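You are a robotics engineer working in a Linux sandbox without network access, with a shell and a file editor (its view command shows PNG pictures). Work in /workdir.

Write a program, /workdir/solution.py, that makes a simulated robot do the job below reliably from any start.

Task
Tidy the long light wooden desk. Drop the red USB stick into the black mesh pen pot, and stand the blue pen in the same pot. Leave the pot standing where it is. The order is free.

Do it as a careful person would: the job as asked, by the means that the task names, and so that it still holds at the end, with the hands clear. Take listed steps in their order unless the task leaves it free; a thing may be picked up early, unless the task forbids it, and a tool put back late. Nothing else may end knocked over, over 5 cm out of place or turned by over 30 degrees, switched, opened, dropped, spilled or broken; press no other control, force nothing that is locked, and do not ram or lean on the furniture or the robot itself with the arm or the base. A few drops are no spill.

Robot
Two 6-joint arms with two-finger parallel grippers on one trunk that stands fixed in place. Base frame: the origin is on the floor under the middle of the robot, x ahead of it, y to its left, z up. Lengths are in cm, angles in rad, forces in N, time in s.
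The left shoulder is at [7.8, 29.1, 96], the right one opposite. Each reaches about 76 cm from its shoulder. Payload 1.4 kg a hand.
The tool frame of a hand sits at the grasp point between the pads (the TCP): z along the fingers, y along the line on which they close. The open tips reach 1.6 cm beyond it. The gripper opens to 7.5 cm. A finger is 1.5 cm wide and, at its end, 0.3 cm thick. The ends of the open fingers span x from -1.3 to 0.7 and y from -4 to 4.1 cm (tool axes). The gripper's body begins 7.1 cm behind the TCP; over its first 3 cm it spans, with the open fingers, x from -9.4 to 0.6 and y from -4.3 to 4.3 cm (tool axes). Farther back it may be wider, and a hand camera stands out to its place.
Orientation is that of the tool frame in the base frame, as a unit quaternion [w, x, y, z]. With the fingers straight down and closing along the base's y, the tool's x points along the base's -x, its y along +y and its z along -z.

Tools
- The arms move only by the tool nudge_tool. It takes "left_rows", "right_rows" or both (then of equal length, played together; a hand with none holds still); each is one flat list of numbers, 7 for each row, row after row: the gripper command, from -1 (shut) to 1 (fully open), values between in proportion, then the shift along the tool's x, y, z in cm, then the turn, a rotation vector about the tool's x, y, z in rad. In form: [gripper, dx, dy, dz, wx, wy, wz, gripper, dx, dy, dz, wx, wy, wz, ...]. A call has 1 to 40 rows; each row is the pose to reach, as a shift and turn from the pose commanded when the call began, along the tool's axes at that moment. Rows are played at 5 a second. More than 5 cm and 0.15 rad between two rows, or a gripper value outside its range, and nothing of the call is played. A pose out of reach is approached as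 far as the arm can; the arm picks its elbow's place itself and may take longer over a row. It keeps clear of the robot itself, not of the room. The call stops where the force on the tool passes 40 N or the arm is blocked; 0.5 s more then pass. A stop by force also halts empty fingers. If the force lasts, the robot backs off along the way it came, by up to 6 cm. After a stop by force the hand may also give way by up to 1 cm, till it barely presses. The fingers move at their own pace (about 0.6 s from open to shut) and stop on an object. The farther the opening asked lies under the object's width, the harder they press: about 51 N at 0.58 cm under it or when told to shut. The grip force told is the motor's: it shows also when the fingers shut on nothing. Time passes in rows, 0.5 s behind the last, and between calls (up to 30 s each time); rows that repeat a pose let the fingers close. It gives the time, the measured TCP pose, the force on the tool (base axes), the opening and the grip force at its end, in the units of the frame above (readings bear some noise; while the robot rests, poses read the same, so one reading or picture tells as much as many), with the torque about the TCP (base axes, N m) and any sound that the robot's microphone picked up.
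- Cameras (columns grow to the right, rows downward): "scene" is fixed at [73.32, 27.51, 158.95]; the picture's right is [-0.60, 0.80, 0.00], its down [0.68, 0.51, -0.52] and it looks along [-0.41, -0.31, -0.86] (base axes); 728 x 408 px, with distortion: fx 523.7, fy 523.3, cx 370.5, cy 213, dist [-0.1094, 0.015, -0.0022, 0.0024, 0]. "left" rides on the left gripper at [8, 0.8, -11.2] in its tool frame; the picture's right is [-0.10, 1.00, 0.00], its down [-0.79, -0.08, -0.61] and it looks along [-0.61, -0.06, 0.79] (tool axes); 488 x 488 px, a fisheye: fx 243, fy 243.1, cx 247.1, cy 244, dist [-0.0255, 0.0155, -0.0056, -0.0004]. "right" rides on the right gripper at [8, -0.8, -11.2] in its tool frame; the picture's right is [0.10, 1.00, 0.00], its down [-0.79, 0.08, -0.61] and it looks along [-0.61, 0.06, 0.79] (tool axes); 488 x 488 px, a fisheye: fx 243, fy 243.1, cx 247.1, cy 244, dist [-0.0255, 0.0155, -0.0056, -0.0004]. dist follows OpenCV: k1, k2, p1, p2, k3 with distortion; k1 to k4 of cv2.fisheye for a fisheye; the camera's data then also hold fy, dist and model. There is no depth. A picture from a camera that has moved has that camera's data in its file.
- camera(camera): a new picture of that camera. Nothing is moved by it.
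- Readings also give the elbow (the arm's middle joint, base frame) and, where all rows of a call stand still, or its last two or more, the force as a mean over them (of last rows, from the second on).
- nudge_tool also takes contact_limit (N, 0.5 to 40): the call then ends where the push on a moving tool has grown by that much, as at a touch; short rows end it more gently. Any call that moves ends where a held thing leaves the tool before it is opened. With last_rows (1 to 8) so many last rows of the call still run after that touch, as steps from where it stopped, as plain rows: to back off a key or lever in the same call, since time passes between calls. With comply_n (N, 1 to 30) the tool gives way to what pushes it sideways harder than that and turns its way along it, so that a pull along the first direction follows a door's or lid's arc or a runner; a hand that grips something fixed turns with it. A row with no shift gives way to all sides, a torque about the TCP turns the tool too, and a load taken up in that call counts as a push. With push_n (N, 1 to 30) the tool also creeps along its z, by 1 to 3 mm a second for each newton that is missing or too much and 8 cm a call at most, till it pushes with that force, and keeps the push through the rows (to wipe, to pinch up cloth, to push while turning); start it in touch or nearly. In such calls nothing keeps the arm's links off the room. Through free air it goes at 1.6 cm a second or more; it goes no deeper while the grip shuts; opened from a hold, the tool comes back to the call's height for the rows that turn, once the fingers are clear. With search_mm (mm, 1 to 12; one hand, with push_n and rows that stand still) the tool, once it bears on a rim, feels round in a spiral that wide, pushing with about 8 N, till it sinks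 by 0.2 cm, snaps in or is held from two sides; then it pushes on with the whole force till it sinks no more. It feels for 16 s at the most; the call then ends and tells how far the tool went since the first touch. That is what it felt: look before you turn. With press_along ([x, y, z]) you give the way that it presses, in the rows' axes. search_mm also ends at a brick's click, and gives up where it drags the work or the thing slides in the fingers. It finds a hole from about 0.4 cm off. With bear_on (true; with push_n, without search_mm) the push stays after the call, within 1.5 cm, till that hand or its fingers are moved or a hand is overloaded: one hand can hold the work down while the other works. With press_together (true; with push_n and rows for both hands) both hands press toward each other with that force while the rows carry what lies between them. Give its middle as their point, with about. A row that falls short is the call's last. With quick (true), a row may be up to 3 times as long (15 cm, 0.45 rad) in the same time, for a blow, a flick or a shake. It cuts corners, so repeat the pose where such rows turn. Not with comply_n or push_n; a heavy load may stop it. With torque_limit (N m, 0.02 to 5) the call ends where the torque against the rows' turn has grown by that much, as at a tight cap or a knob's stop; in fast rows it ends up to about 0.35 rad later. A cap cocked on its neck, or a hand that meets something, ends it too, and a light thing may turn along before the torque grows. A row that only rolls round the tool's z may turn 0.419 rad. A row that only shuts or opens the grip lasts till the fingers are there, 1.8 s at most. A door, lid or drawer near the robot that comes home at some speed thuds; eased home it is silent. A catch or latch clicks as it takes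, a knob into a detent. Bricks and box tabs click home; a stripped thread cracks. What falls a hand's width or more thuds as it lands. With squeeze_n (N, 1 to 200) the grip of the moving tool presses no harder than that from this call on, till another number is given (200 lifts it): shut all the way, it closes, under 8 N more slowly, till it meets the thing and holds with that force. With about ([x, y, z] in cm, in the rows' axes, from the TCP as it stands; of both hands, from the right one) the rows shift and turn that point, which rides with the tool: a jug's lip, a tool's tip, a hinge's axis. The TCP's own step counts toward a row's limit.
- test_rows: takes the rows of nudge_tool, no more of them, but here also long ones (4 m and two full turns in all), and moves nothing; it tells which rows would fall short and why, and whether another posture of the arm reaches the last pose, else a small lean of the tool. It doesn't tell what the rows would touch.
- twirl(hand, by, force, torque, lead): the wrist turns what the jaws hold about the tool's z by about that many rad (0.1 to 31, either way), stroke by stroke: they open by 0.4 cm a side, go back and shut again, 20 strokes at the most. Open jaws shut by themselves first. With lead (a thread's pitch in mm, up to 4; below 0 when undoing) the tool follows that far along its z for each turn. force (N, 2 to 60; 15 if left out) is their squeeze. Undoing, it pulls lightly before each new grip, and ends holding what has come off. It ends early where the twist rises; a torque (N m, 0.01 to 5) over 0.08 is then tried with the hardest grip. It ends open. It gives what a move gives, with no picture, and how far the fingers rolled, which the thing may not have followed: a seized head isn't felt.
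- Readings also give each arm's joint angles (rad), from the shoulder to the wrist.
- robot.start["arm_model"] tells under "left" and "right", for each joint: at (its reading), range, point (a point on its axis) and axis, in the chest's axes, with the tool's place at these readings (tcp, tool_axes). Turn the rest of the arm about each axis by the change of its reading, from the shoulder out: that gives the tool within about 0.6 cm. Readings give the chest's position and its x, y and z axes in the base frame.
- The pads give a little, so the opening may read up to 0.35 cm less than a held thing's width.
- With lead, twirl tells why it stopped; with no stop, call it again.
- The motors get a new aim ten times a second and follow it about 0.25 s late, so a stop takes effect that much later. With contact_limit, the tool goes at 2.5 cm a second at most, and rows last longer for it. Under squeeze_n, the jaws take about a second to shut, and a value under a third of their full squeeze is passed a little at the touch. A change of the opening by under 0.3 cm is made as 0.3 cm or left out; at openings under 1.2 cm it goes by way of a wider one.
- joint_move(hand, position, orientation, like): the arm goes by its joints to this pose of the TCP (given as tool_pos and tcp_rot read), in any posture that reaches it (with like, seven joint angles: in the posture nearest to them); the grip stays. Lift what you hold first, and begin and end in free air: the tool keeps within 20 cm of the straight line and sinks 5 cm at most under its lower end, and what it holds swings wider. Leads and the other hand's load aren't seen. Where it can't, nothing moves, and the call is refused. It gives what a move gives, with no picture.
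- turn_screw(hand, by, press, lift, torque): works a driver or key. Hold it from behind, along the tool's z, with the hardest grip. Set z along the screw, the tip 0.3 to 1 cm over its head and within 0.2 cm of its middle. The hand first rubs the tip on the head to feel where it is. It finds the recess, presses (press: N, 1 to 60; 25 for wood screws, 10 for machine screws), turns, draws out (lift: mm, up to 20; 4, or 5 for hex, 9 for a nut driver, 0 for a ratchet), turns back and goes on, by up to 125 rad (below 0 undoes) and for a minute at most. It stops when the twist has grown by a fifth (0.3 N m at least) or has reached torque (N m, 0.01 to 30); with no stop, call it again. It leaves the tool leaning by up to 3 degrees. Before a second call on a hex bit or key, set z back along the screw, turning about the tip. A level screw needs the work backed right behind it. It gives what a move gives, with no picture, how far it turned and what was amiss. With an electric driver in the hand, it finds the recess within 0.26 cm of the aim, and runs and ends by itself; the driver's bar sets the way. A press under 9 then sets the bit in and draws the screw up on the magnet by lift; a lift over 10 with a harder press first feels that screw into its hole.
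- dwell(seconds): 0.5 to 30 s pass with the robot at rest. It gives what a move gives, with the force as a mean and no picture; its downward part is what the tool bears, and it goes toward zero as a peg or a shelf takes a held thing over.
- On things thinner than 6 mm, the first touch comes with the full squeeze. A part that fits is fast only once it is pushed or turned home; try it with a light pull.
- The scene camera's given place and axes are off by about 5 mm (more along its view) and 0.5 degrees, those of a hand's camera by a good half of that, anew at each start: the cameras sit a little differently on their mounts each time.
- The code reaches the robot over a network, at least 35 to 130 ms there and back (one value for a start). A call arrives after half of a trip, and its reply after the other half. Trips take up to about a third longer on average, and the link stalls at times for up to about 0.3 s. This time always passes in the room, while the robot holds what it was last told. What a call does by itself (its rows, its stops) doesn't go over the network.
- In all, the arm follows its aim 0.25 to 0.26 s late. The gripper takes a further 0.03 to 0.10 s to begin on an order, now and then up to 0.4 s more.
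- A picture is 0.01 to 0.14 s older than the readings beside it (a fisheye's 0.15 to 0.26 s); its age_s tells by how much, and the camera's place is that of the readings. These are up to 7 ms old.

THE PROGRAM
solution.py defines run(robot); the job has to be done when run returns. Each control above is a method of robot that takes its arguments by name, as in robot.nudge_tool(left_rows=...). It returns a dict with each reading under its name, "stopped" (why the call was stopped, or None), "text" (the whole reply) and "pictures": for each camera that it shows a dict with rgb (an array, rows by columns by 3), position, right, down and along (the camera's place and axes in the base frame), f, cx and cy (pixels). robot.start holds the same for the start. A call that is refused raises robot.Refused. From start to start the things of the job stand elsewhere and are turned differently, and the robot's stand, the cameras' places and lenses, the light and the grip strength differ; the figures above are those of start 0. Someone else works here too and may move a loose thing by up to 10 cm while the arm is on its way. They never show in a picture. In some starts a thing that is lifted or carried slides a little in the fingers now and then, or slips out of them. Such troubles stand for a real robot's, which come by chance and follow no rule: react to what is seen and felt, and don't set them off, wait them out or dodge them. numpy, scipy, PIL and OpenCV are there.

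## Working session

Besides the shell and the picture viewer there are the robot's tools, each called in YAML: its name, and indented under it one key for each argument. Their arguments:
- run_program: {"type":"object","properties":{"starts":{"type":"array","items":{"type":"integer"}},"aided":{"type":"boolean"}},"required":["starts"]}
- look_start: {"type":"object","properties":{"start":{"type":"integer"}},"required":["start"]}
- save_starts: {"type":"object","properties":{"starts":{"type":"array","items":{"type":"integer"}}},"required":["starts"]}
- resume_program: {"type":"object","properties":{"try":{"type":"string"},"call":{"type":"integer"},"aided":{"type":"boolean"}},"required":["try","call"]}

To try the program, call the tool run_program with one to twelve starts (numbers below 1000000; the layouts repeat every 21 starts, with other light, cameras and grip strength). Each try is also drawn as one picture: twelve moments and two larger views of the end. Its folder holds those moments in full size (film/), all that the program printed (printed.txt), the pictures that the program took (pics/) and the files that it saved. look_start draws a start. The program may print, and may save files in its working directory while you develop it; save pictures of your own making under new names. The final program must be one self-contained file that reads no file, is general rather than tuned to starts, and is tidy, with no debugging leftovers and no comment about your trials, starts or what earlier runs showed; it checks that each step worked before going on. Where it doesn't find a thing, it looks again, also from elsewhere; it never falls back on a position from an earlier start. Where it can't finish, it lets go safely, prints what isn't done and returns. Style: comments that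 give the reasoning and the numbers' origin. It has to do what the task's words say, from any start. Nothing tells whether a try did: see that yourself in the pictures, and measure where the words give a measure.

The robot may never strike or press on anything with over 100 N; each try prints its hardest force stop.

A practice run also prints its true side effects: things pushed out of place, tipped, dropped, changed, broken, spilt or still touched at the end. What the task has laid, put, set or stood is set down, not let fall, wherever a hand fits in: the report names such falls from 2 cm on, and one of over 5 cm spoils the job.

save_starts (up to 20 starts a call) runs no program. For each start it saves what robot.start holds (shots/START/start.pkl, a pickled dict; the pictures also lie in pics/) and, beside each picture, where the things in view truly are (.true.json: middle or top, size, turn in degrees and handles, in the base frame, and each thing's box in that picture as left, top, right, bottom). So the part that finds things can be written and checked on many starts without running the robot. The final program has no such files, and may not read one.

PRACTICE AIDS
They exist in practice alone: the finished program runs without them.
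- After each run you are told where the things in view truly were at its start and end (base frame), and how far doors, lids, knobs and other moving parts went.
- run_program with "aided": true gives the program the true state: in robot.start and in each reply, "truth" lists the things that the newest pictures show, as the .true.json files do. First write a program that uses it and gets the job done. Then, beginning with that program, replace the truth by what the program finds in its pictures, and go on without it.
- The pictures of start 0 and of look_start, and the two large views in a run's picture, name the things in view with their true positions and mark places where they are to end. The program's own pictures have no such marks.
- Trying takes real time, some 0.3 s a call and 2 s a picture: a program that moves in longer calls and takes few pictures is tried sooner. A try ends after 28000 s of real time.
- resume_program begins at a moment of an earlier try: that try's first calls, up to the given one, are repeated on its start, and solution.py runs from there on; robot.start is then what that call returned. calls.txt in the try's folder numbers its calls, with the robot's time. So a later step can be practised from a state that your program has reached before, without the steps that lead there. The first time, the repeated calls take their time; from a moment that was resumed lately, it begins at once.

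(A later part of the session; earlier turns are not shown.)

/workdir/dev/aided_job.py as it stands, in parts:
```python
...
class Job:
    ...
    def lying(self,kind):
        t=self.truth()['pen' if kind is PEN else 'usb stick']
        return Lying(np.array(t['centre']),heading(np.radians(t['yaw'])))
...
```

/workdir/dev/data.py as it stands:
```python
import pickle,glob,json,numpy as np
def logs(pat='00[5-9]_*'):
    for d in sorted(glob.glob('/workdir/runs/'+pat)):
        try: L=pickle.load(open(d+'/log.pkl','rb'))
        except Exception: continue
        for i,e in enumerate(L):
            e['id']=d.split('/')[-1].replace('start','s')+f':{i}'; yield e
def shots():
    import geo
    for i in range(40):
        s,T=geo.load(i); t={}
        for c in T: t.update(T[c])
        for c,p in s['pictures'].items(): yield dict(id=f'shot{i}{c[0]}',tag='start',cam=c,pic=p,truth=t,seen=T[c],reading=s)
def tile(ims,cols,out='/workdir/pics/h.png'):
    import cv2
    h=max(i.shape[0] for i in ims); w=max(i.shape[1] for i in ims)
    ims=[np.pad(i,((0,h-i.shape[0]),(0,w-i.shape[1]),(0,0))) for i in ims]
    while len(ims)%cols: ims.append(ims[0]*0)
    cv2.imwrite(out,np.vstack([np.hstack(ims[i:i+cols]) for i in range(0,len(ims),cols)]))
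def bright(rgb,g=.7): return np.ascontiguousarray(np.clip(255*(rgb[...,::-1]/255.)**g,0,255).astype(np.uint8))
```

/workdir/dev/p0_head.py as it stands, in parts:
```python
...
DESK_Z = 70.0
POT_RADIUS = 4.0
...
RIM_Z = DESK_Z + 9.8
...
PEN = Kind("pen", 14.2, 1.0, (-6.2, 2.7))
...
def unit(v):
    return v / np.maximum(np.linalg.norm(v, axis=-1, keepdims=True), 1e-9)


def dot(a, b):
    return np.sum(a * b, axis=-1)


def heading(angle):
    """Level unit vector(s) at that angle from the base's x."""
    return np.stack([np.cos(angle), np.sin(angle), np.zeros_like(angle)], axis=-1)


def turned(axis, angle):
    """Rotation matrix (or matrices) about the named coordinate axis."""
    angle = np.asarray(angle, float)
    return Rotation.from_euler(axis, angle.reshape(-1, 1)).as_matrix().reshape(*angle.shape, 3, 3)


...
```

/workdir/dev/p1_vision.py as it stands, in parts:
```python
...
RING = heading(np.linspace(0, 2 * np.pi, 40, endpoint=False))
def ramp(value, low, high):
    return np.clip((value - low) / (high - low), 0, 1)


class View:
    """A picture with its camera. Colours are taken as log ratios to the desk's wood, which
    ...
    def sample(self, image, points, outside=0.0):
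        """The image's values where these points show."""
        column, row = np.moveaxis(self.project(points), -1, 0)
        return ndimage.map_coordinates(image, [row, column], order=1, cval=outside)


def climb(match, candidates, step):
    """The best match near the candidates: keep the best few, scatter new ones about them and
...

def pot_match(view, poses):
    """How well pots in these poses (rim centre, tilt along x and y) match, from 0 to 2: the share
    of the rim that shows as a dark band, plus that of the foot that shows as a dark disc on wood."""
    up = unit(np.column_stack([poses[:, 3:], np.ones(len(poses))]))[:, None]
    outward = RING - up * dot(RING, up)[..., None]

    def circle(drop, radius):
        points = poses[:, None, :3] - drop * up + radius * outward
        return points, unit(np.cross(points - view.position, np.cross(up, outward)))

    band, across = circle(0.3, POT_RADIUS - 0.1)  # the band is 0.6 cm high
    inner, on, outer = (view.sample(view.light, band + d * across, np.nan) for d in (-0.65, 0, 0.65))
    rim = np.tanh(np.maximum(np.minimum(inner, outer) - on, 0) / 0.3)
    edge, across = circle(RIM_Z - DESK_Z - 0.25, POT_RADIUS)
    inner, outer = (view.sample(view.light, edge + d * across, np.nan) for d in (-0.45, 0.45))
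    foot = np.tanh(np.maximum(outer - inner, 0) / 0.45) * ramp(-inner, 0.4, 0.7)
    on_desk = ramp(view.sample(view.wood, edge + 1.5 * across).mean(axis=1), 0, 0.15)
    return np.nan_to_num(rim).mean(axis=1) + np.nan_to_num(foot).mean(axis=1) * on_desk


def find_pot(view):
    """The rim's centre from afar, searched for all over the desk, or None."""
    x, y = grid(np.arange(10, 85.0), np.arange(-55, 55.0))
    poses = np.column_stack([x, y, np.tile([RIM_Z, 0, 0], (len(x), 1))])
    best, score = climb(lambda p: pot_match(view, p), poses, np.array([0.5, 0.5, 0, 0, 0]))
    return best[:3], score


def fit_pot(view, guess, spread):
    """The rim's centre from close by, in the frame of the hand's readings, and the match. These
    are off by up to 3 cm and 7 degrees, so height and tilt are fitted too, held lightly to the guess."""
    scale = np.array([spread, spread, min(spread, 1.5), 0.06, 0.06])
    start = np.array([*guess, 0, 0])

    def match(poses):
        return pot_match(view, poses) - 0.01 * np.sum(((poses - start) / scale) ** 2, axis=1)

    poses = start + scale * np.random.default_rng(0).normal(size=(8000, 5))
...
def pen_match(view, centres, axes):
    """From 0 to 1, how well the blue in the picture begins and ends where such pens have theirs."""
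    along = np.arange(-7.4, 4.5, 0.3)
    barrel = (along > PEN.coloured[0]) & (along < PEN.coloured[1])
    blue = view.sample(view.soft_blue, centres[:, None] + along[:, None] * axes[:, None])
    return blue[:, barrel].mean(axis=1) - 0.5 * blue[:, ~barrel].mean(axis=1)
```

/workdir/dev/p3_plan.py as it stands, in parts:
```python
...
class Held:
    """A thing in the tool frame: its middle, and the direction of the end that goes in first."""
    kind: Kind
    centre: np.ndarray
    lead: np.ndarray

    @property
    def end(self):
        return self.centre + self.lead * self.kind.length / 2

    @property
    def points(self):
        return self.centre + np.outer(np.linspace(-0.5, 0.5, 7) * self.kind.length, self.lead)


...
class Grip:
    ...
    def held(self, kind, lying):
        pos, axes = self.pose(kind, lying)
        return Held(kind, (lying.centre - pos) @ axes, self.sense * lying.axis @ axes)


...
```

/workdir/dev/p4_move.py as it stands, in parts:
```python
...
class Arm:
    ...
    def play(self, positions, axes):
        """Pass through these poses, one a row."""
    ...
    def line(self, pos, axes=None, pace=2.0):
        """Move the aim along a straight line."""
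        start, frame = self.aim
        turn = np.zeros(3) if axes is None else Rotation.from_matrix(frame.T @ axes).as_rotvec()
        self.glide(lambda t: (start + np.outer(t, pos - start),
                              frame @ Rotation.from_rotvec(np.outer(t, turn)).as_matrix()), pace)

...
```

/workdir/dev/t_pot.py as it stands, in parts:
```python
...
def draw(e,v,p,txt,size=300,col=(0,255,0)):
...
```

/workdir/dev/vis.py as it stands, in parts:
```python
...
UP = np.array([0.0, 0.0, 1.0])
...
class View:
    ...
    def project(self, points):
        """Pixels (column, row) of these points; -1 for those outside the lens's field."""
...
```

View /workdir/pics/h.png

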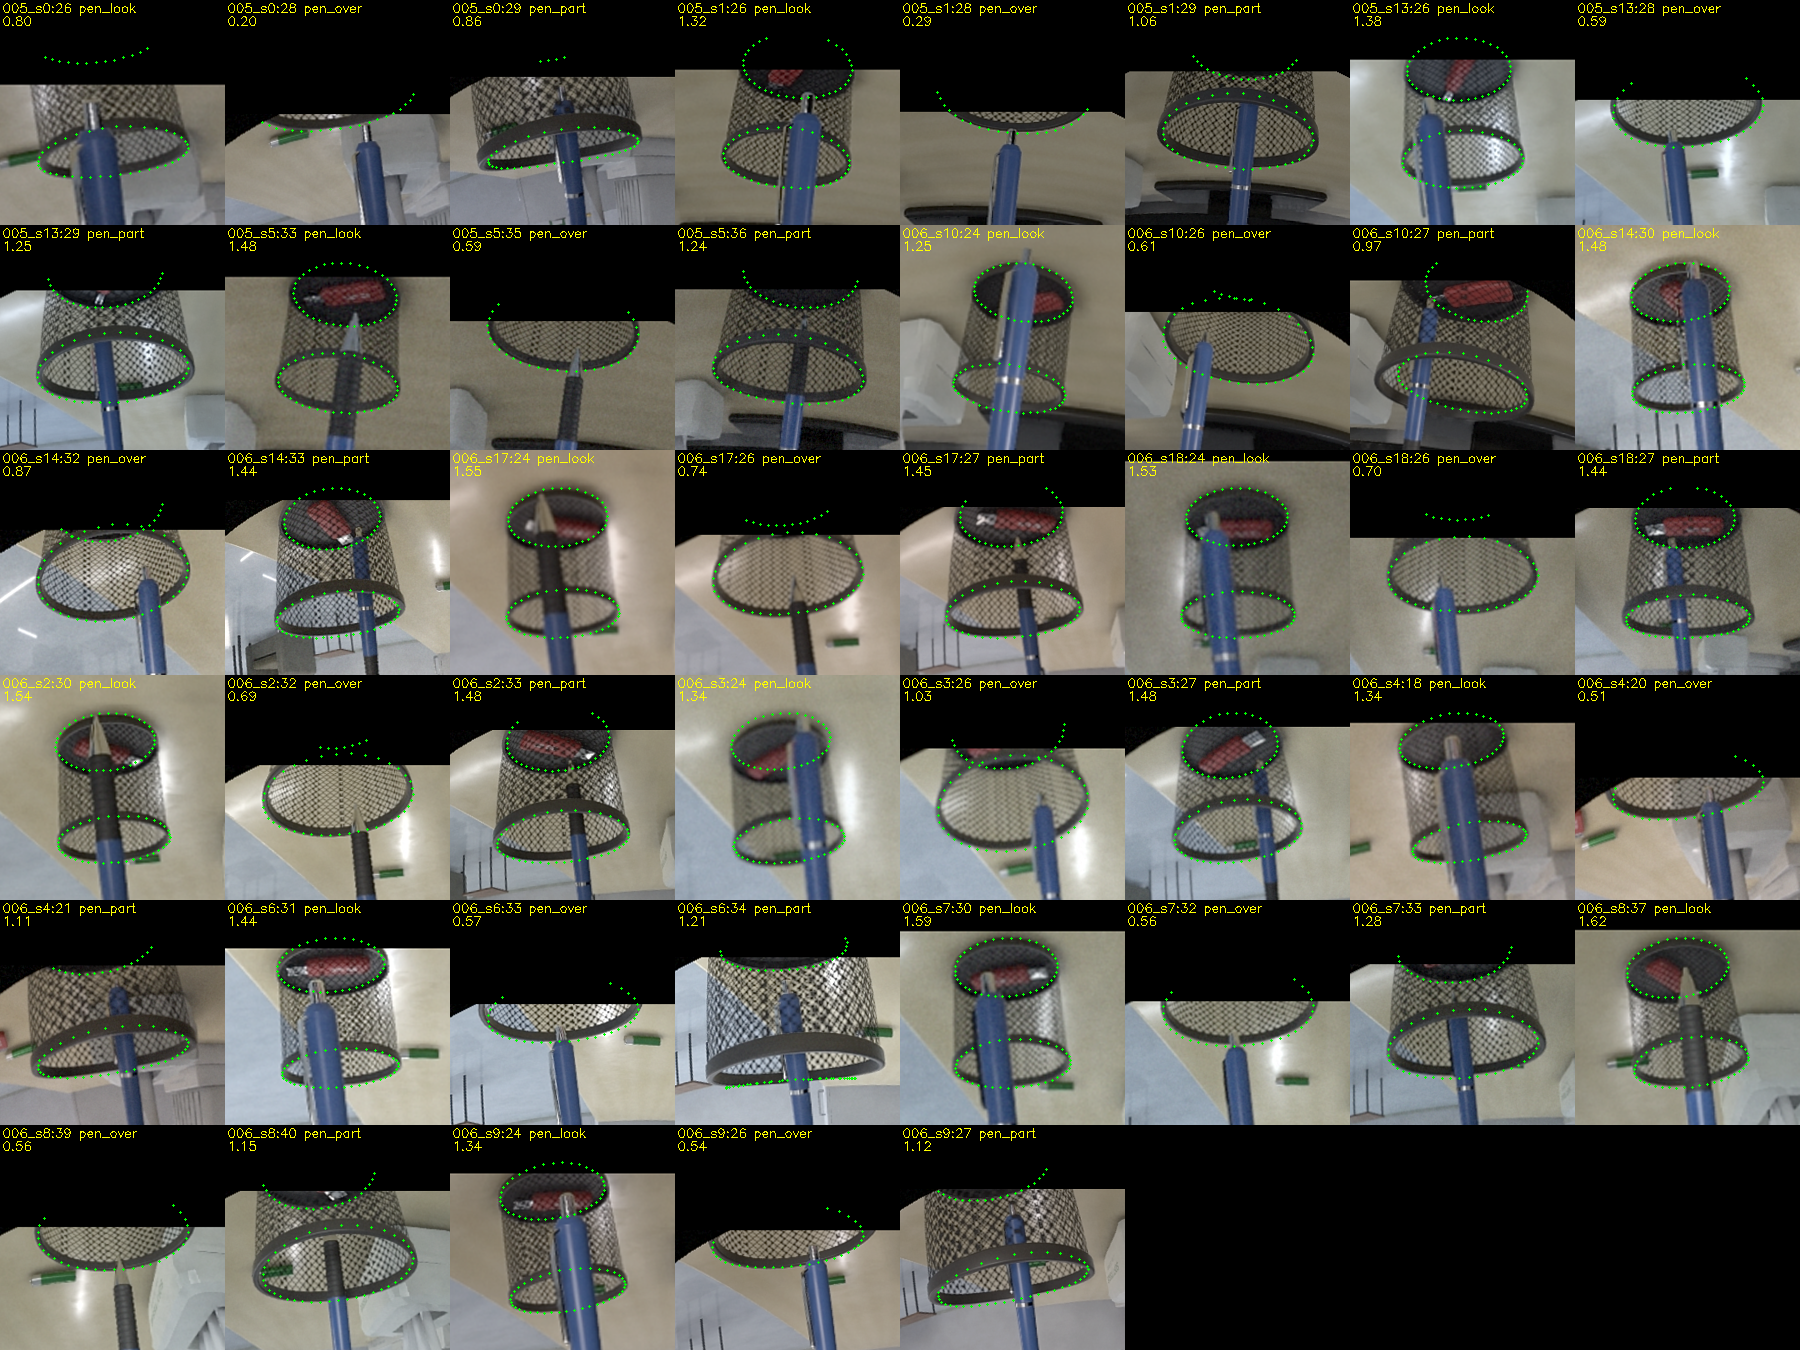

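```bash
cd /workdir/dev; python3 - <<'E'
s=open('p1_vision.py').read()
a=s.index('def pot_match'); b=s.index('def find_pot')
s=s[:a]+'''def pot_match(view, poses):
    """How well pots in these poses (rim centre, tilt along x and y) match, from 0 to 3: the shares
    of the rim that show as a dark band, of the walls as an outline, and of the foot as a dark disc."""
    centre = poses[:, None, :3]
    up = unit(np.column_stack([poses[:, 3:], np.ones(len(poses))]))[:, None]
    outward = RING - up * dot(RING, up)[..., None]

    def circle(drop, radius):
        points = centre - drop * up + radius * outward
        return points, unit(np.cross(points - view.position, np.cross(up, outward)))

    def light(points, across, *offsets):
        return [view.sample(view.light, points + d * across, np.nan) for d in offsets]

    def share(contrast, full):
        return np.nan_to_num(np.tanh(np.maximum(contrast, 0) / full)).mean(axis=1)

    inner, band, outer = light(*circle(0.35, POT_RADIUS - 0.1), -0.65, 0, 0.65)
    rim = share(np.minimum(inner, outer) - band, 0.4)

    sight = centre - view.position
    sight -= up * dot(sight, up)[..., None]
    sine = np.minimum(POT_RADIUS / np.linalg.norm(sight, axis=-1, keepdims=True), 1)
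    sides = np.repeat([-1, 1], 12)[:, None] * np.cross(up, unit(sight))
    grazed = np.sqrt(1 - sine ** 2) * sides - sine * unit(sight)
    drops = np.tile(np.linspace(0.3, 8.5, 12), 2)[:, None]
    inner, outer = light(centre - drops * up + (POT_RADIUS - 0.1) * grazed, grazed, -0.2, 0.3)
    walls = share(outer - inner, 0.4)

    edge, across = circle(RIM_Z - DESK_Z - 0.25, POT_RADIUS)
    inner, outer = light(edge, across, -0.4, 0.4)
    foot = share((outer - inner) * ramp(-inner, 0.4, 0.7), 0.45)
    on_desk = ramp(view.sample(view.wood, edge + 1.5 * across).mean(axis=1), 0, 0.15)
    return rim + walls + foot * on_desk


'''+s[b:]
s+='''

def pen_in_hand(view, pose, held):
    """The held pen as the hand's camera shows it now, and the match. It may have slid along
    itself or swung about the pads; sideways only the camera's mounting leaves it some play."""
    pos, axes = pose
    pads = held.centre - held.lead * dot(held.centre, held.lead)

    def placed(change):
        slide, swing, side, skew = change.T
        lead = turned("z", skew) @ turned("y", swing) @ held.lead
        reach = dot(held.centre, held.lead) + slide
        return pads + reach[:, None] * lead + side[:, None] * [0, 1, 0], lead

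    def match(change):
        centre, lead = placed(change)
        return (pen_match(view, pos + centre @ axes.T, held.sense * lead @ axes.T)
                - 0.005 * np.sum((change / scale) ** 2, axis=1))

    scale = np.array([1.0, 0.15, 0.15, 0.04])
    changes = 1.5 * scale * np.random.default_rng(0).normal(size=(4000, 4))
    best, score = climb(match, changes, 0.3 * scale)
    centre, lead = placed(best[None])
    return Held(PEN, centre[0], lead[0], held.sense), score, best
'''
open('p1_vision.py','w').write(s)
s=open('p3_plan.py').read()
s=s.replace("    lead: np.ndarray\n\n    @property\n    def end","    lead: np.ndarray\n    sense: int\n\n    @property\n    def end").replace("self.sense * lying.axis @ axes)","self.sense * lying.axis @ axes, self.sense)")
open('p3_plan.py','w').write(s)
E
cat p0_head.py p1_vision.py p2_arm.py p3_plan.py > vis.py
cat > t_pot3.py <<'E'
import data,vis,cv2,numpy as np,time,sys,base
from vis import *
from t_pot import draw
ims=[]; E={}
for e in data.logs('00[56]*'):
    if e['cam']=='scene' or e['tag'] not in ('pen_grip','pen_lift','pen_look','pen_over','pen_part','pen_last'): continue
    pose=base.pose(e['reading'],e['cam']); t=e['truth']['pen']
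    if e['tag']=='pen_grip':
        ax=heading(np.radians(t['yaw'])); sense=int(np.sign(ax@pose[1][:,0])); lead=sense*ax@pose[1]; lead[1]=0; lead=unit(lead)
        held=Held(PEN,np.array([-.1,0,1])+lead*(7.1-(2.2 if sense>0 else 2.5)),lead,sense); continue
    v=View(e['pic'])
    h,sc,ch=pen_in_hand(v,pose,held)
    txt=f"{e['id']:11s} {e['tag']} sense {sense:2d} pen {sc:.2f} slide {ch[0]:.1f} swing {np.degrees(ch[1]):.0f} side {ch[2]:.1f} skew {np.degrees(ch[3]):.0f}"
    if e['tag']=='pen_lift': print(txt); continue
    if e['tag']=='pen_look': H=h
    T=np.array(e['truth']['pen pot']['centre']); T[2]=RIM_Z
    if e['tag']=='pen_look': p,s=fit_pot(v,T,2.0); look=p
    else: p,s=fit_pot(v,look[:3],1.0)
    err=(p[:3]-(pose[0]+pose[1]@H.centre))-(T-np.array(t['centre']))
    err0=(p[:3]-(pose[0]+pose[1]@held.centre))-(T-np.array(t['centre']))
    errl=(look[:3]-(pose[0]+pose[1]@H.centre))-(T-np.array(t['centre']))
    E.setdefault(e['tag'],[]).append([err,err0,errl])
    print(txt,'| pot',round(s,2),np.degrees(p[3:]).round(),'err',err.round(1),'nominal',err0.round(1),'look',errl.round(1))
    ims.append(draw(e,v,p,f"{e['id']} {e['tag']}\n{s:.2f}",225))
for k,v in E.items(): v=np.array(v); print(k,'rms',np.sqrt((v**2).mean(0)).round(2).tolist(),'max',np.abs(v).max(0).round(1).tolist())
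data.tile(ims,8)
E
python3 t_pot3.py
```

```text
005_s0:25   pen_lift sense -1 pen 0.95 slide 0.6 swing -3 side 0.1 skew 1
005_s0:26   pen_look sense -1 pen 0.94 slide 0.7 swing -4 side 0.1 skew 1 | pot 1.18 [2. 1.] err [-0.5  0.3  0.1] nominal [-0.3  0.3 -0.7] look [-0.5  0.3  0.1]
005_s0:28   pen_over sense -1 pen 0.94 slide 0.6 swing -5 side 0.2 skew 1 | pot 0.17 [0. 0.] err [-0.1 -1.2  0.1] nominal [ 0.2 -1.2 -0.6] look [-0.3  0.6 -0. ]
005_s0:29   pen_part sense -1 pen 0.87 slide 0.3 swing -31 side 0.1 skew 0 | pot 1.21 [-0.  5.] err [-0.3 -0.3  0.5] nominal [-0.1 -0.2 -0.3] look [-0.4  0.6  0. ]
005_s0:30   pen_last sense -1 pen 0.78 slide 0.7 swing -7 side 0.1 skew 1 | pot 2.19 [1. 3.] err [ 0.1 -0.1  0.7] nominal [ 0.4 -0.1 -0.1] look [-0.5  0.4  0.1]
005_s1:25   pen_lift sense -1 pen 0.94 slide 1.0 swing -4 side -0.1 skew -1
005_s1:26   pen_look sense -1 pen 0.94 slide 1.0 swing -4 side -0.0 skew -0 | pot 2.18 [-2. -0.] err [ 0.  -0.4  0.2] nominal [ 0.1 -0.4 -0.9] look [ 0.  -0.4  0.2]
005_s1:28   pen_over sense -1 pen 0.94 slide 1.0 swing -4 side -0.0 skew -0 | pot 0.28 [0. 1.] err [0.3 0.2 0.1] nominal [ 0.3  0.1 -1. ] look [ 0.1 -0.5  0.2]
005_s1:29   pen_part sense -1 pen 0.94 slide 1.0 swing -6 side 0.0 skew 0 | pot 1.51 [-1. -1.] err [ 0.1 -0.1  0.6] nominal [ 0.1 -0.1 -0.5] look [ 0.1 -0.4  0.1]
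005_s1:30   pen_last sense -1 pen 0.84 slide 2.3 swing -15 side -0.0 skew 0 | pot 1.78 [-1.  3.] err [-0.   0.2  1.4] nominal [0.  0.2 0.4] look [ 0.1 -0.3  0.2]
005_s13:25  pen_lift sense -1 pen 0.92 slide 1.3 swing -5 side -0.0 skew -1
005_s13:26  pen_look sense -1 pen 0.92 slide 1.3 swing -5 side 0.1 skew -1 | pot 2.27 [-3.  0.] err [-0.1  0.6  0.8] nominal [ 0.1  0.5 -0.6] look [-0.1  0.6  0.8]
005_s13:28  pen_over sense -1 pen 0.92 slide 1.2 swing -5 side 0.1 skew -1 | pot 0.64 [ 3. -6.] err [-0.  -0.   1.1] nominal [ 0.2 -0.1 -0.3] look [-0.1  0.7  0.6]
005_s13:29  pen_part sense -1 pen 0.90 slide 1.3 swing -14 side 0.1 skew -1 | pot 1.81 [-3.  2.] err [-0.1  0.   0.6] nominal [ 0.  -0.1 -0.7] look [0.1 0.7 0.6]
005_s13:30  pen_last sense -1 pen 0.76 slide 1.3 swing -5 side 0.0 skew -2 | pot 2.12 [-2. -1.] err [-0.3 -0.3  0.8] nominal [-0.  -0.5 -0.6] look [0.  0.6 0.6]
005_s5:25   pen_lift sense  1 pen 0.89 slide -0.8 swing 21 side -0.1 skew 1
005_s5:32   pen_lift sense  1 pen 0.91 slide 0.1 swing -14 side 0.2 skew 2
005_s5:33   pen_look sense  1 pen 0.90 slide -0.1 swing 20 side 0.2 skew 0 | pot 2.34 [-2. -1.] err [ 1.1  1.  -1. ] nominal [-0.1  0.1 -0.2] look [ 1.1  1.  -1. ]
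005_s5:35   pen_over sense  1 pen 0.90 slide -0.2 swing 19 side 0.2 skew 1 | pot 0.67 [1. 4.] err [ 1.2  1.1 -0.7] nominal [-0.   0.1  0.1] look [ 1.   0.9 -1.1]
005_s5:36   pen_part sense  1 pen 0.90 slide -0.2 swing 18 side 0.2 skew 1 | pot 1.88 [-3. -4.] err [ 1.2  1.1 -1.3] nominal [ 0.   0.2 -0.5] look [ 1.  1. -1.]
005_s5:37   pen_last sense  1 pen 0.81 slide -0.1 swing 21 side 0.2 skew 1 | pot 1.97 [0. 0.] err [ 1.3  1.2 -0.4] nominal [0.1 0.3 0.4] look [ 0.9  0.9 -0.8]
006_s10:23  pen_lift sense -1 pen 0.91 slide 1.7 swing -5 side 0.1 skew 4
006_s10:24  pen_look sense -1 pen 0.89 slide 1.7 swing -4 side -0.0 skew 2 | pot 2.09 [-4. -7.] err [ 0.2 -0.6  1.6] nominal [ 0.1 -0.4 -0.2] look [ 0.2 -0.6  1.6]
006_s10:26  pen_over sense -1 pen 0.90 slide 1.7 swing -4 side -0.0 skew 2 | pot 0.78 [ 5. -0.] err [-0.1  0.2  1.1] nominal [-0.2  0.5 -0.6] look [ 0.3 -0.6  1.6]
006_s10:27  pen_part sense -1 pen 0.77 slide 1.7 swing -4 side -0.0 skew 2 | pot 1.88 [-2. -7.] err [-0.  -0.2  0.9] nominal [-0.1  0.  -0.8] look [ 0.3 -0.7  1.7]
006_s10:28  pen_last sense -1 pen 0.87 slide 2.3 swing -1 side -0.1 skew 3 | pot 1.5 [-0. -7.] err [-0.5 -1.   1.7] nominal [-0.5 -0.6 -0. ] look [-0.2 -1.1  1.9]
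006_s14:29  pen_lift sense -1 pen 0.95 slide 0.9 swing -7 side 0.0 skew -0
006_s14:30  pen_look sense -1 pen 0.92 slide 0.9 swing -8 side 0.1 skew 0 | pot 2.35 [-2.  8.] err [-0.5 -0.1  1.7] nominal [-0.1 -0.5  0.7] look [-0.5 -0.1  1.7]
006_s14:32  pen_over sense -1 pen 0.92 slide 0.9 swing -7 side 0.2 skew 0 | pot 1.29 [-1.  8.] err [-0.3 -0.6  0.7] nominal [ 0.1 -1.  -0.3] look [-0.4  0.1  1.6]
006_s14:33  pen_part sense -1 pen 0.78 slide 0.9 swing -7 side 0.1 skew -1 | pot 2.28 [-2.  8.] err [-0.3  0.1  0.7] nominal [ 0.  -0.3 -0.3] look [-0.5 -0.1  1.7]
006_s14:34  pen_last sense -1 pen 0.89 slide 1.4 swing -11 side 0.1 skew -0 | pot 2.26 [1. 1.] err [-0.2 -0.   0.6] nominal [ 0.2 -0.5 -0.4] look [-1.3  1.3  1.8]
006_s17:23  pen_lift sense  1 pen 0.90 slide -0.2 swing 22 side -0.1 skew 1
006_s17:24  pen_look sense  1 pen 0.88 slide -0.2 swing 22 side -0.2 skew 1 | pot 2.37 [-6.  4.] err [ 1.8 -1.8 -0.5] nominal [ 0.6 -0.7  0.5] look [ 1.8 -1.8 -0.5]
006_s17:26  pen_over sense  1 pen 0.88 slide -0.2 swing 22 side -0.2 skew 1 | pot 1.13 [-1.  1.] err [ 1.8 -1.9 -1.1] nominal [ 0.6 -0.9 -0.1] look [ 1.9 -1.7 -0.5]
006_s17:27  pen_part sense  1 pen 0.88 slide -0.2 swing 22 side -0.2 skew 1 | pot 2.33 [-5.  6.] err [ 1.5 -1.6 -1.6] nominal [ 0.3 -0.5 -0.6] look [ 1.8 -1.7 -0.5]
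006_s17:28  pen_last sense  1 pen 0.75 slide -0.2 swing 22 side -0.2 skew 1 | pot 2.37 [-1.  0.] err [ 1.8 -2.1 -1.4] nominal [ 0.5 -1.  -0.5] look [ 0.6 -0.5 -0.2]
006_s18:23  pen_lift sense -1 pen 0.93 slide 1.1 swing -8 side 0.0 skew 1
006_s18:24  pen_look sense -1 pen 0.92 slide 1.1 swing -8 side -0.0 skew -0 | pot 2.31 [-6.  2.] err [ 0.5 -0.1  0.9] nominal [ 0.6 -0.6 -0.3] look [ 0.5 -0.1  0.9]
006_s18:26  pen_over sense -1 pen 0.91 slide 1.1 swing -9 side 0.1 skew 0 | pot 1.01 [-3. -1.] err [0.6 0.  0.8] nominal [ 0.7 -0.5 -0.4] look [0.7 0.2 0.6]
006_s18:27  pen_part sense -1 pen 0.80 slide 1.1 swing -8 side -0.1 skew -0 | pot 2.32 [-5.  2.] err [ 0.2 -0.4  0.8] nominal [ 0.3 -0.9 -0.5] look [0.5 0.  0.7]
006_s18:28  pen_last sense -1 pen 0.91 slide 1.2 swing -5 side -0.1 skew -1 | pot 2.31 [-5.  3.] err [-0.3  0.   0.8] nominal [-0.2 -0.5 -0.4] look [0.4 0.6 0.8]
006_s2:29   pen_lift sense  1 pen 0.92 slide -0.5 swing 19 side -0.0 skew 0
006_s2:30   pen_look sense  1 pen 0.89 slide -0.5 swing 20 side -0.1 skew 2 | pot 2.35 [-4.  5.] err [ 1.5 -1.4 -0.3] nominal [ 0.7 -0.4  0.8] look [ 1.5 -1.4 -0.3]
006_s2:32   pen_over sense  1 pen 0.90 slide -0.5 swing 21 side -0.0 skew 2 | pot 0.98 [1. 1.] err [ 1.7 -1.7 -0.8] nominal [ 0.8 -0.7  0.4] look [ 1.6 -1.2 -0.3]
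006_s2:33   pen_part sense  1 pen 0.90 slide -0.5 swing 21 side -0.0 skew 2 | pot 2.34 [-4.  4.] err [ 1.4 -1.4 -1. ] nominal [ 0.5 -0.4  0.1] look [ 1.6 -1.2 -0.3]
006_s2:34   pen_last sense  1 pen 0.65 slide -0.4 swing 24 side -0.0 skew 2 | pot 2.2 [-2.  1.] err [ 2.  -2.1 -1. ] nominal [ 1.1 -1.1  0.1] look [ 1.3 -0.9 -0. ]
006_s3:23   pen_lift sense -1 pen 0.93 slide 1.4 swing -7 side 0.0 skew 1
006_s3:24   pen_look sense -1 pen 0.91 slide 1.4 swing -8 side 0.1 skew 0 | pot 2.13 [-3.  6.] err [-0.  -0.8  1.5] nominal [ 0.4 -1.1  0. ] look [-0.  -0.8  1.5]
006_s3:26   pen_over sense -1 pen 0.89 slide 1.4 swing -9 side 0.1 skew 0 | pot 1.57 [-3.  8.] err [ 0.1 -0.6  0.7] nominal [ 0.6 -0.9 -0.8] look [-0.2 -1.1  1.4]
006_s3:27   pen_part sense -1 pen 0.77 slide 1.4 swing -8 side 0.0 skew 0 | pot 2.27 [-3.  8.] err [-0.  -0.3  0.3] nominal [ 0.4 -0.6 -1.3] look [-0.2 -1.   1.5]
006_s4:17   pen_lift sense -1 pen 0.95 slide 0.9 swing -1 side -0.1 skew -1
006_s4:18   pen_look sense -1 pen 0.93 slide 1.0 swing -3 side -0.0 skew -1 | pot 2.17 [-1.  5.] err [-0.4 -0.3  0.8] nominal [-0.4 -0.4 -0.2] look [-0.4 -0.3  0.8]
006_s4:20   pen_over sense -1 pen 0.94 slide 1.0 swing -4 side 0.0 skew -0 | pot 0.52 [ 7. -2.] err [ 0.4 -1.5  0.5] nominal [ 0.4 -1.6 -0.5] look [-0.5 -0.3  0.7]
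006_s4:21   pen_part sense -1 pen 0.80 slide 0.9 swing -39 side -0.1 skew -3 | pot 1.51 [-2.  7.] err [-0.3 -0.3  0.3] nominal [-0.3 -0.4 -0.7] look [-0.6 -0.5  0.7]
006_s4:22   pen_last sense -1 pen 0.92 slide 1.0 swing -3 side 0.1 skew -1 | pot 2.06 [2. 3.] err [-0.  -0.1  0.8] nominal [ 0.  -0.2 -0.2] look [-0.7 -0.2  0.8]
006_s6:30   pen_lift sense -1 pen 0.95 slide 0.5 swing -7 side 0.0 skew -0
006_s6:31   pen_look sense -1 pen 0.93 slide 0.6 swing -8 side 0.1 skew 0 | pot 2.26 [-3.  3.] err [-0.2  0.1  0.7] nominal [ 0.2 -0.3 -0. ] look [-0.2  0.1  0.7]
006_s6:33   pen_over sense -1 pen 0.94 slide 0.6 swing -7 side 0.1 skew -0 | pot 0.62 [ 4. -5.] err [ 0.3 -0.6  0.7] nominal [ 0.7 -0.9  0. ] look [-0.4 -0.1  0.6]
006_s6:34   pen_part sense -1 pen 0.79 slide 0.6 swing -7 side 0.1 skew -0 | pot 1.67 [-4.  4.] err [-0.2 -0.1  0.4] nominal [ 0.3 -0.4 -0.3] look [-0.3  0.   0.6]
006_s6:35   pen_last sense -1 pen 0.92 slide 0.9 swing -11 side 0.1 skew -1 | pot 2.02 [-1. -0.] err [-0.  -0.5  0.9] nominal [ 0.4 -0.8  0.2] look [-0.2  0.1  0.7]
006_s7:29   pen_lift sense -1 pen 0.95 slide 0.6 swing -2 side -0.0 skew -0
006_s7:30   pen_look sense -1 pen 0.93 slide 0.6 swing -3 side 0.1 skew 1 | pot 2.39 [-2.  0.] err [-0.5  0.3  0.5] nominal [-0.3  0.4 -0.2] look [-0.5  0.3  0.5]
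006_s7:32   pen_over sense -1 pen 0.92 slide 0.7 swing -3 side 0.1 skew 0 | pot 0.57 [ 1. -5.] err [ 0.2 -0.3  0.5] nominal [ 0.4 -0.3 -0.1] look [-0.4  0.3  0.4]
006_s7:33   pen_part sense -1 pen 0.91 slide 0.6 swing -13 side 0.1 skew 0 | pot 1.91 [-2.  2.] err [-0.1  0.1  0.5] nominal [ 0.1  0.2 -0.2] look [-0.4  0.4  0.5]
006_s7:34   pen_last sense -1 pen 0.86 slide 1.1 swing -6 side -0.1 skew -0 | pot 2.38 [-2.  0.] err [ 0.1 -0.3  0.5] nominal [ 0.2 -0.2 -0.2] look [-0.4  0.3  0.6]
006_s8:36   pen_lift sense  1 pen 0.92 slide -0.4 swing 12 side 0.1 skew 1
006_s8:37   pen_look sense  1 pen 0.91 slide -0.5 swing 9 side 0.2 skew 2 | pot 2.33 [-1.  3.] err [-0.3 -0.6 -0.6] nominal [-0.5 -0.   0.1] look [-0.3 -0.6 -0.6]
006_s8:39   pen_over sense  1 pen 0.91 slide -0.5 swing 9 side 0.2 skew 2 | pot 0.55 [ 2. -1.] err [ 0.6 -0.9 -0.9] nominal [ 0.4 -0.3 -0.2] look [-0.5 -0.9 -0.7]
006_s8:40   pen_part sense  1 pen 0.91 slide -0.3 swing 6 side 0.2 skew 2 | pot 1.69 [-2.  5.] err [ 0.3 -0.2 -1.2] nominal [ 0.   0.4 -0.5] look [-0.6 -0.8 -0.8]
006_s8:41   pen_last sense  1 pen 0.74 slide -0.5 swing 12 side 0.1 skew -1 | pot 1.94 [-0.  2.] err [ 0.5 -0.3 -0.7] nominal [0.3 0.3 0. ] look [-0.5 -0.8 -0.5]
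006_s9:23   pen_lift sense -1 pen 0.95 slide 0.8 swing -6 side 0.0 skew 0
006_s9:24   pen_look sense -1 pen 0.94 slide 0.9 swing -4 side 0.1 skew 0 | pot 2.17 [-1.  6.] err [-0.6 -0.7  0.8] nominal [-0.4 -0.7 -0.1] look [-0.6 -0.7  0.8]
006_s9:26   pen_over sense -1 pen 0.94 slide 0.8 swing -4 side 0.1 skew -0 | pot 0.55 [ 3. -6.] err [ 0.2 -2.1  0.3] nominal [ 0.4 -2.1 -0.6] look [-0.7 -0.8  0.9]
006_s9:27   pen_part sense -1 pen 0.79 slide 0.7 swing -6 side 0.1 skew 0 | pot 1.63 [-1.  8.] err [-0.1 -0.3  0.4] nominal [ 0.1 -0.3 -0.5] look [-0.7 -0.9  0.8]
006_s9:28   pen_last sense -1 pen 0.80 slide 0.8 swing -8 side 0.1 skew -0 | pot 2.02 [3. 2.] err [ 0.2 -0.3  0.8] nominal [ 0.4 -0.4 -0.1] look [-0.8 -1.   0.9]
pen_look rms [[0.75, 0.77, 0.94], [0.39, 0.52, 0.48], [0.75, 0.77, 0.94]] max [[1.8, 1.8, 1.7], [0.7, 1.1, 0.9], [1.8, 1.8, 1.7]]
pen_over rms [[0.76, 1.09, 0.75], [0.46, 0.92, 0.5], [0.79, 0.81, 0.89]] max [[1.8, 2.1, 1.1], [0.8, 2.1, 1.0], [1.9, 1.7, 1.6]]
pen_part rms [[0.64, 0.65, 0.84], [0.24, 0.41, 0.59], [0.77, 0.81, 0.91]] max [[1.5, 1.6, 1.6], [0.5, 0.9, 1.3], [1.8, 1.7, 1.7]]
pen_last rms [[0.84, 0.91, 0.96], [0.43, 0.56, 0.31], [0.7, 0.75, 0.89]] max [[2.0, 2.1, 1.7], [1.1, 1.1, 0.6], [1.3, 1.3, 1.9]]
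```

View /workdir/pics/h.png

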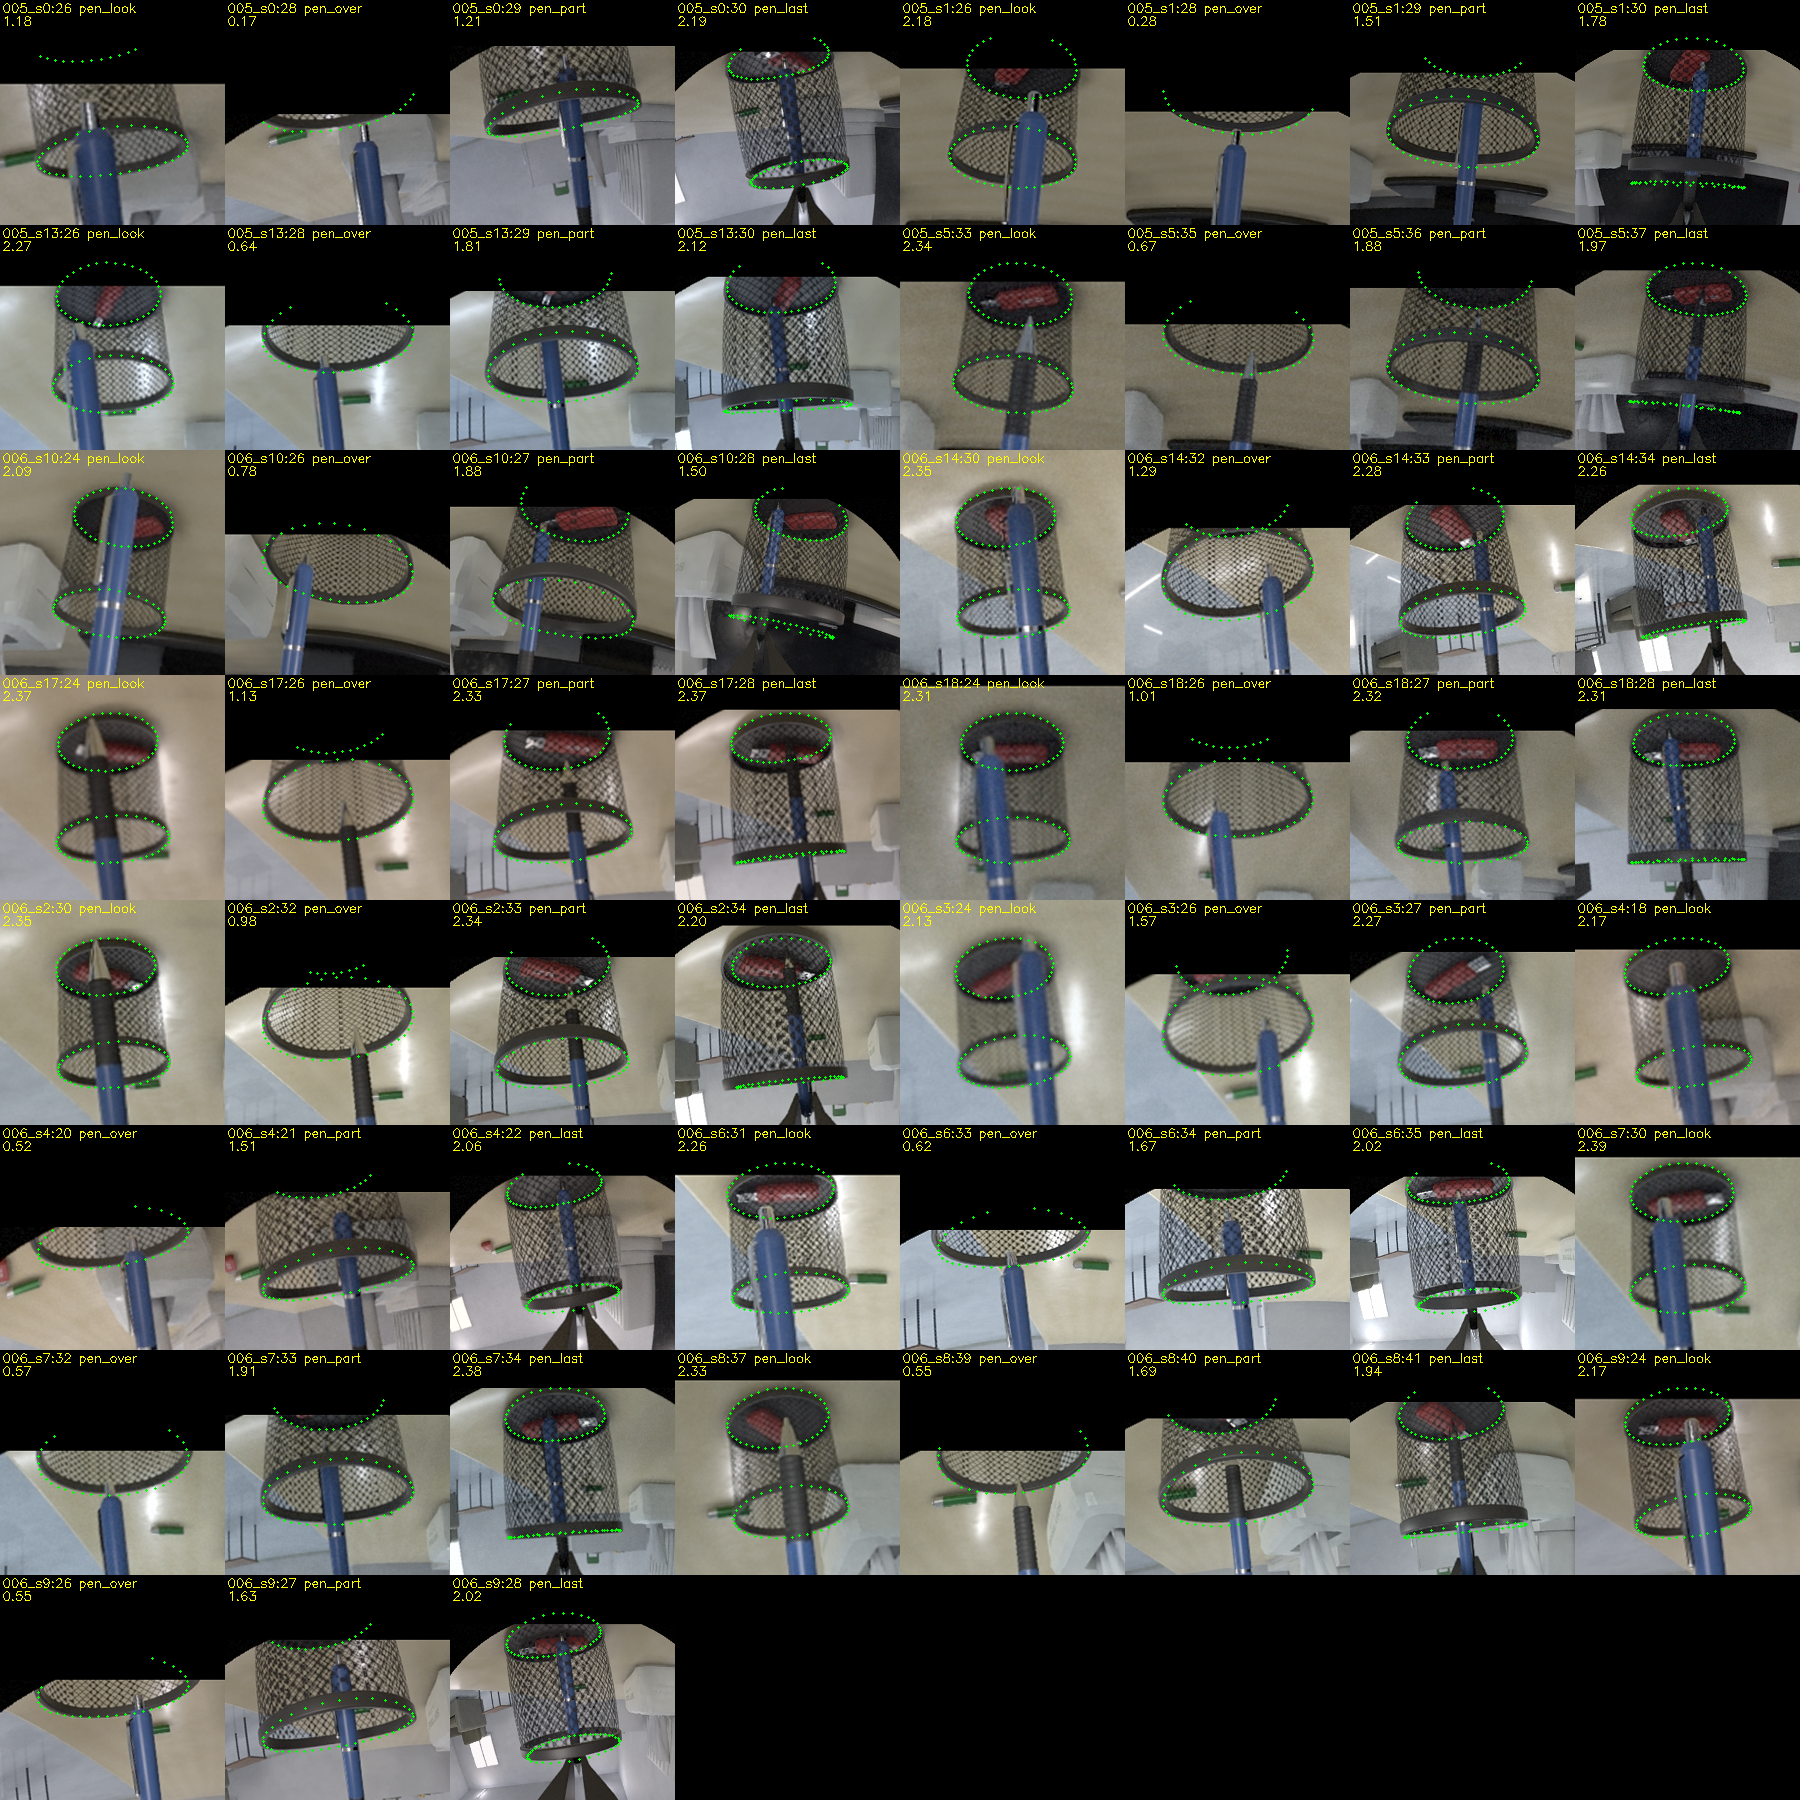

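```bash
cd /workdir/dev; cat > t_prof.py <<'E'
import data,cv2,numpy as np
from vis import *
ims=[]
for e in data.logs('006*'):
    if e['cam']=='scene' or e['tag'] not in ('pen_low',): continue
    v=View(e['pic']); t=e['truth']['pen']; c=np.array(t['centre']); a=heading(np.radians(t['yaw'])); b=np.cross(UP,a)
    s,w=np.meshgrid(np.arange(-10,10,.0125),np.arange(-1.5,1.5,.025))
    P=c+s[...,None]*a+w[...,None]*b; px=v.project(P).astype(np.float32)
    im=cv2.remap(data.bright(e['pic']['rgb']),px[...,0],px[...,1],cv2.INTER_CUBIC)
    for k in range(-10,11): cv2.line(im,(int((k+10)*80),0),(int((k+10)*80),12),(0,255,255),1); cv2.putText(im,str(k),(int((k+10)*80)+2,22),0,.35,(0,255,255),1)
    ims.append(im)
data.tile(ims[:12],1)
E
python3 t_prof.py
```

```text
(no output)
```

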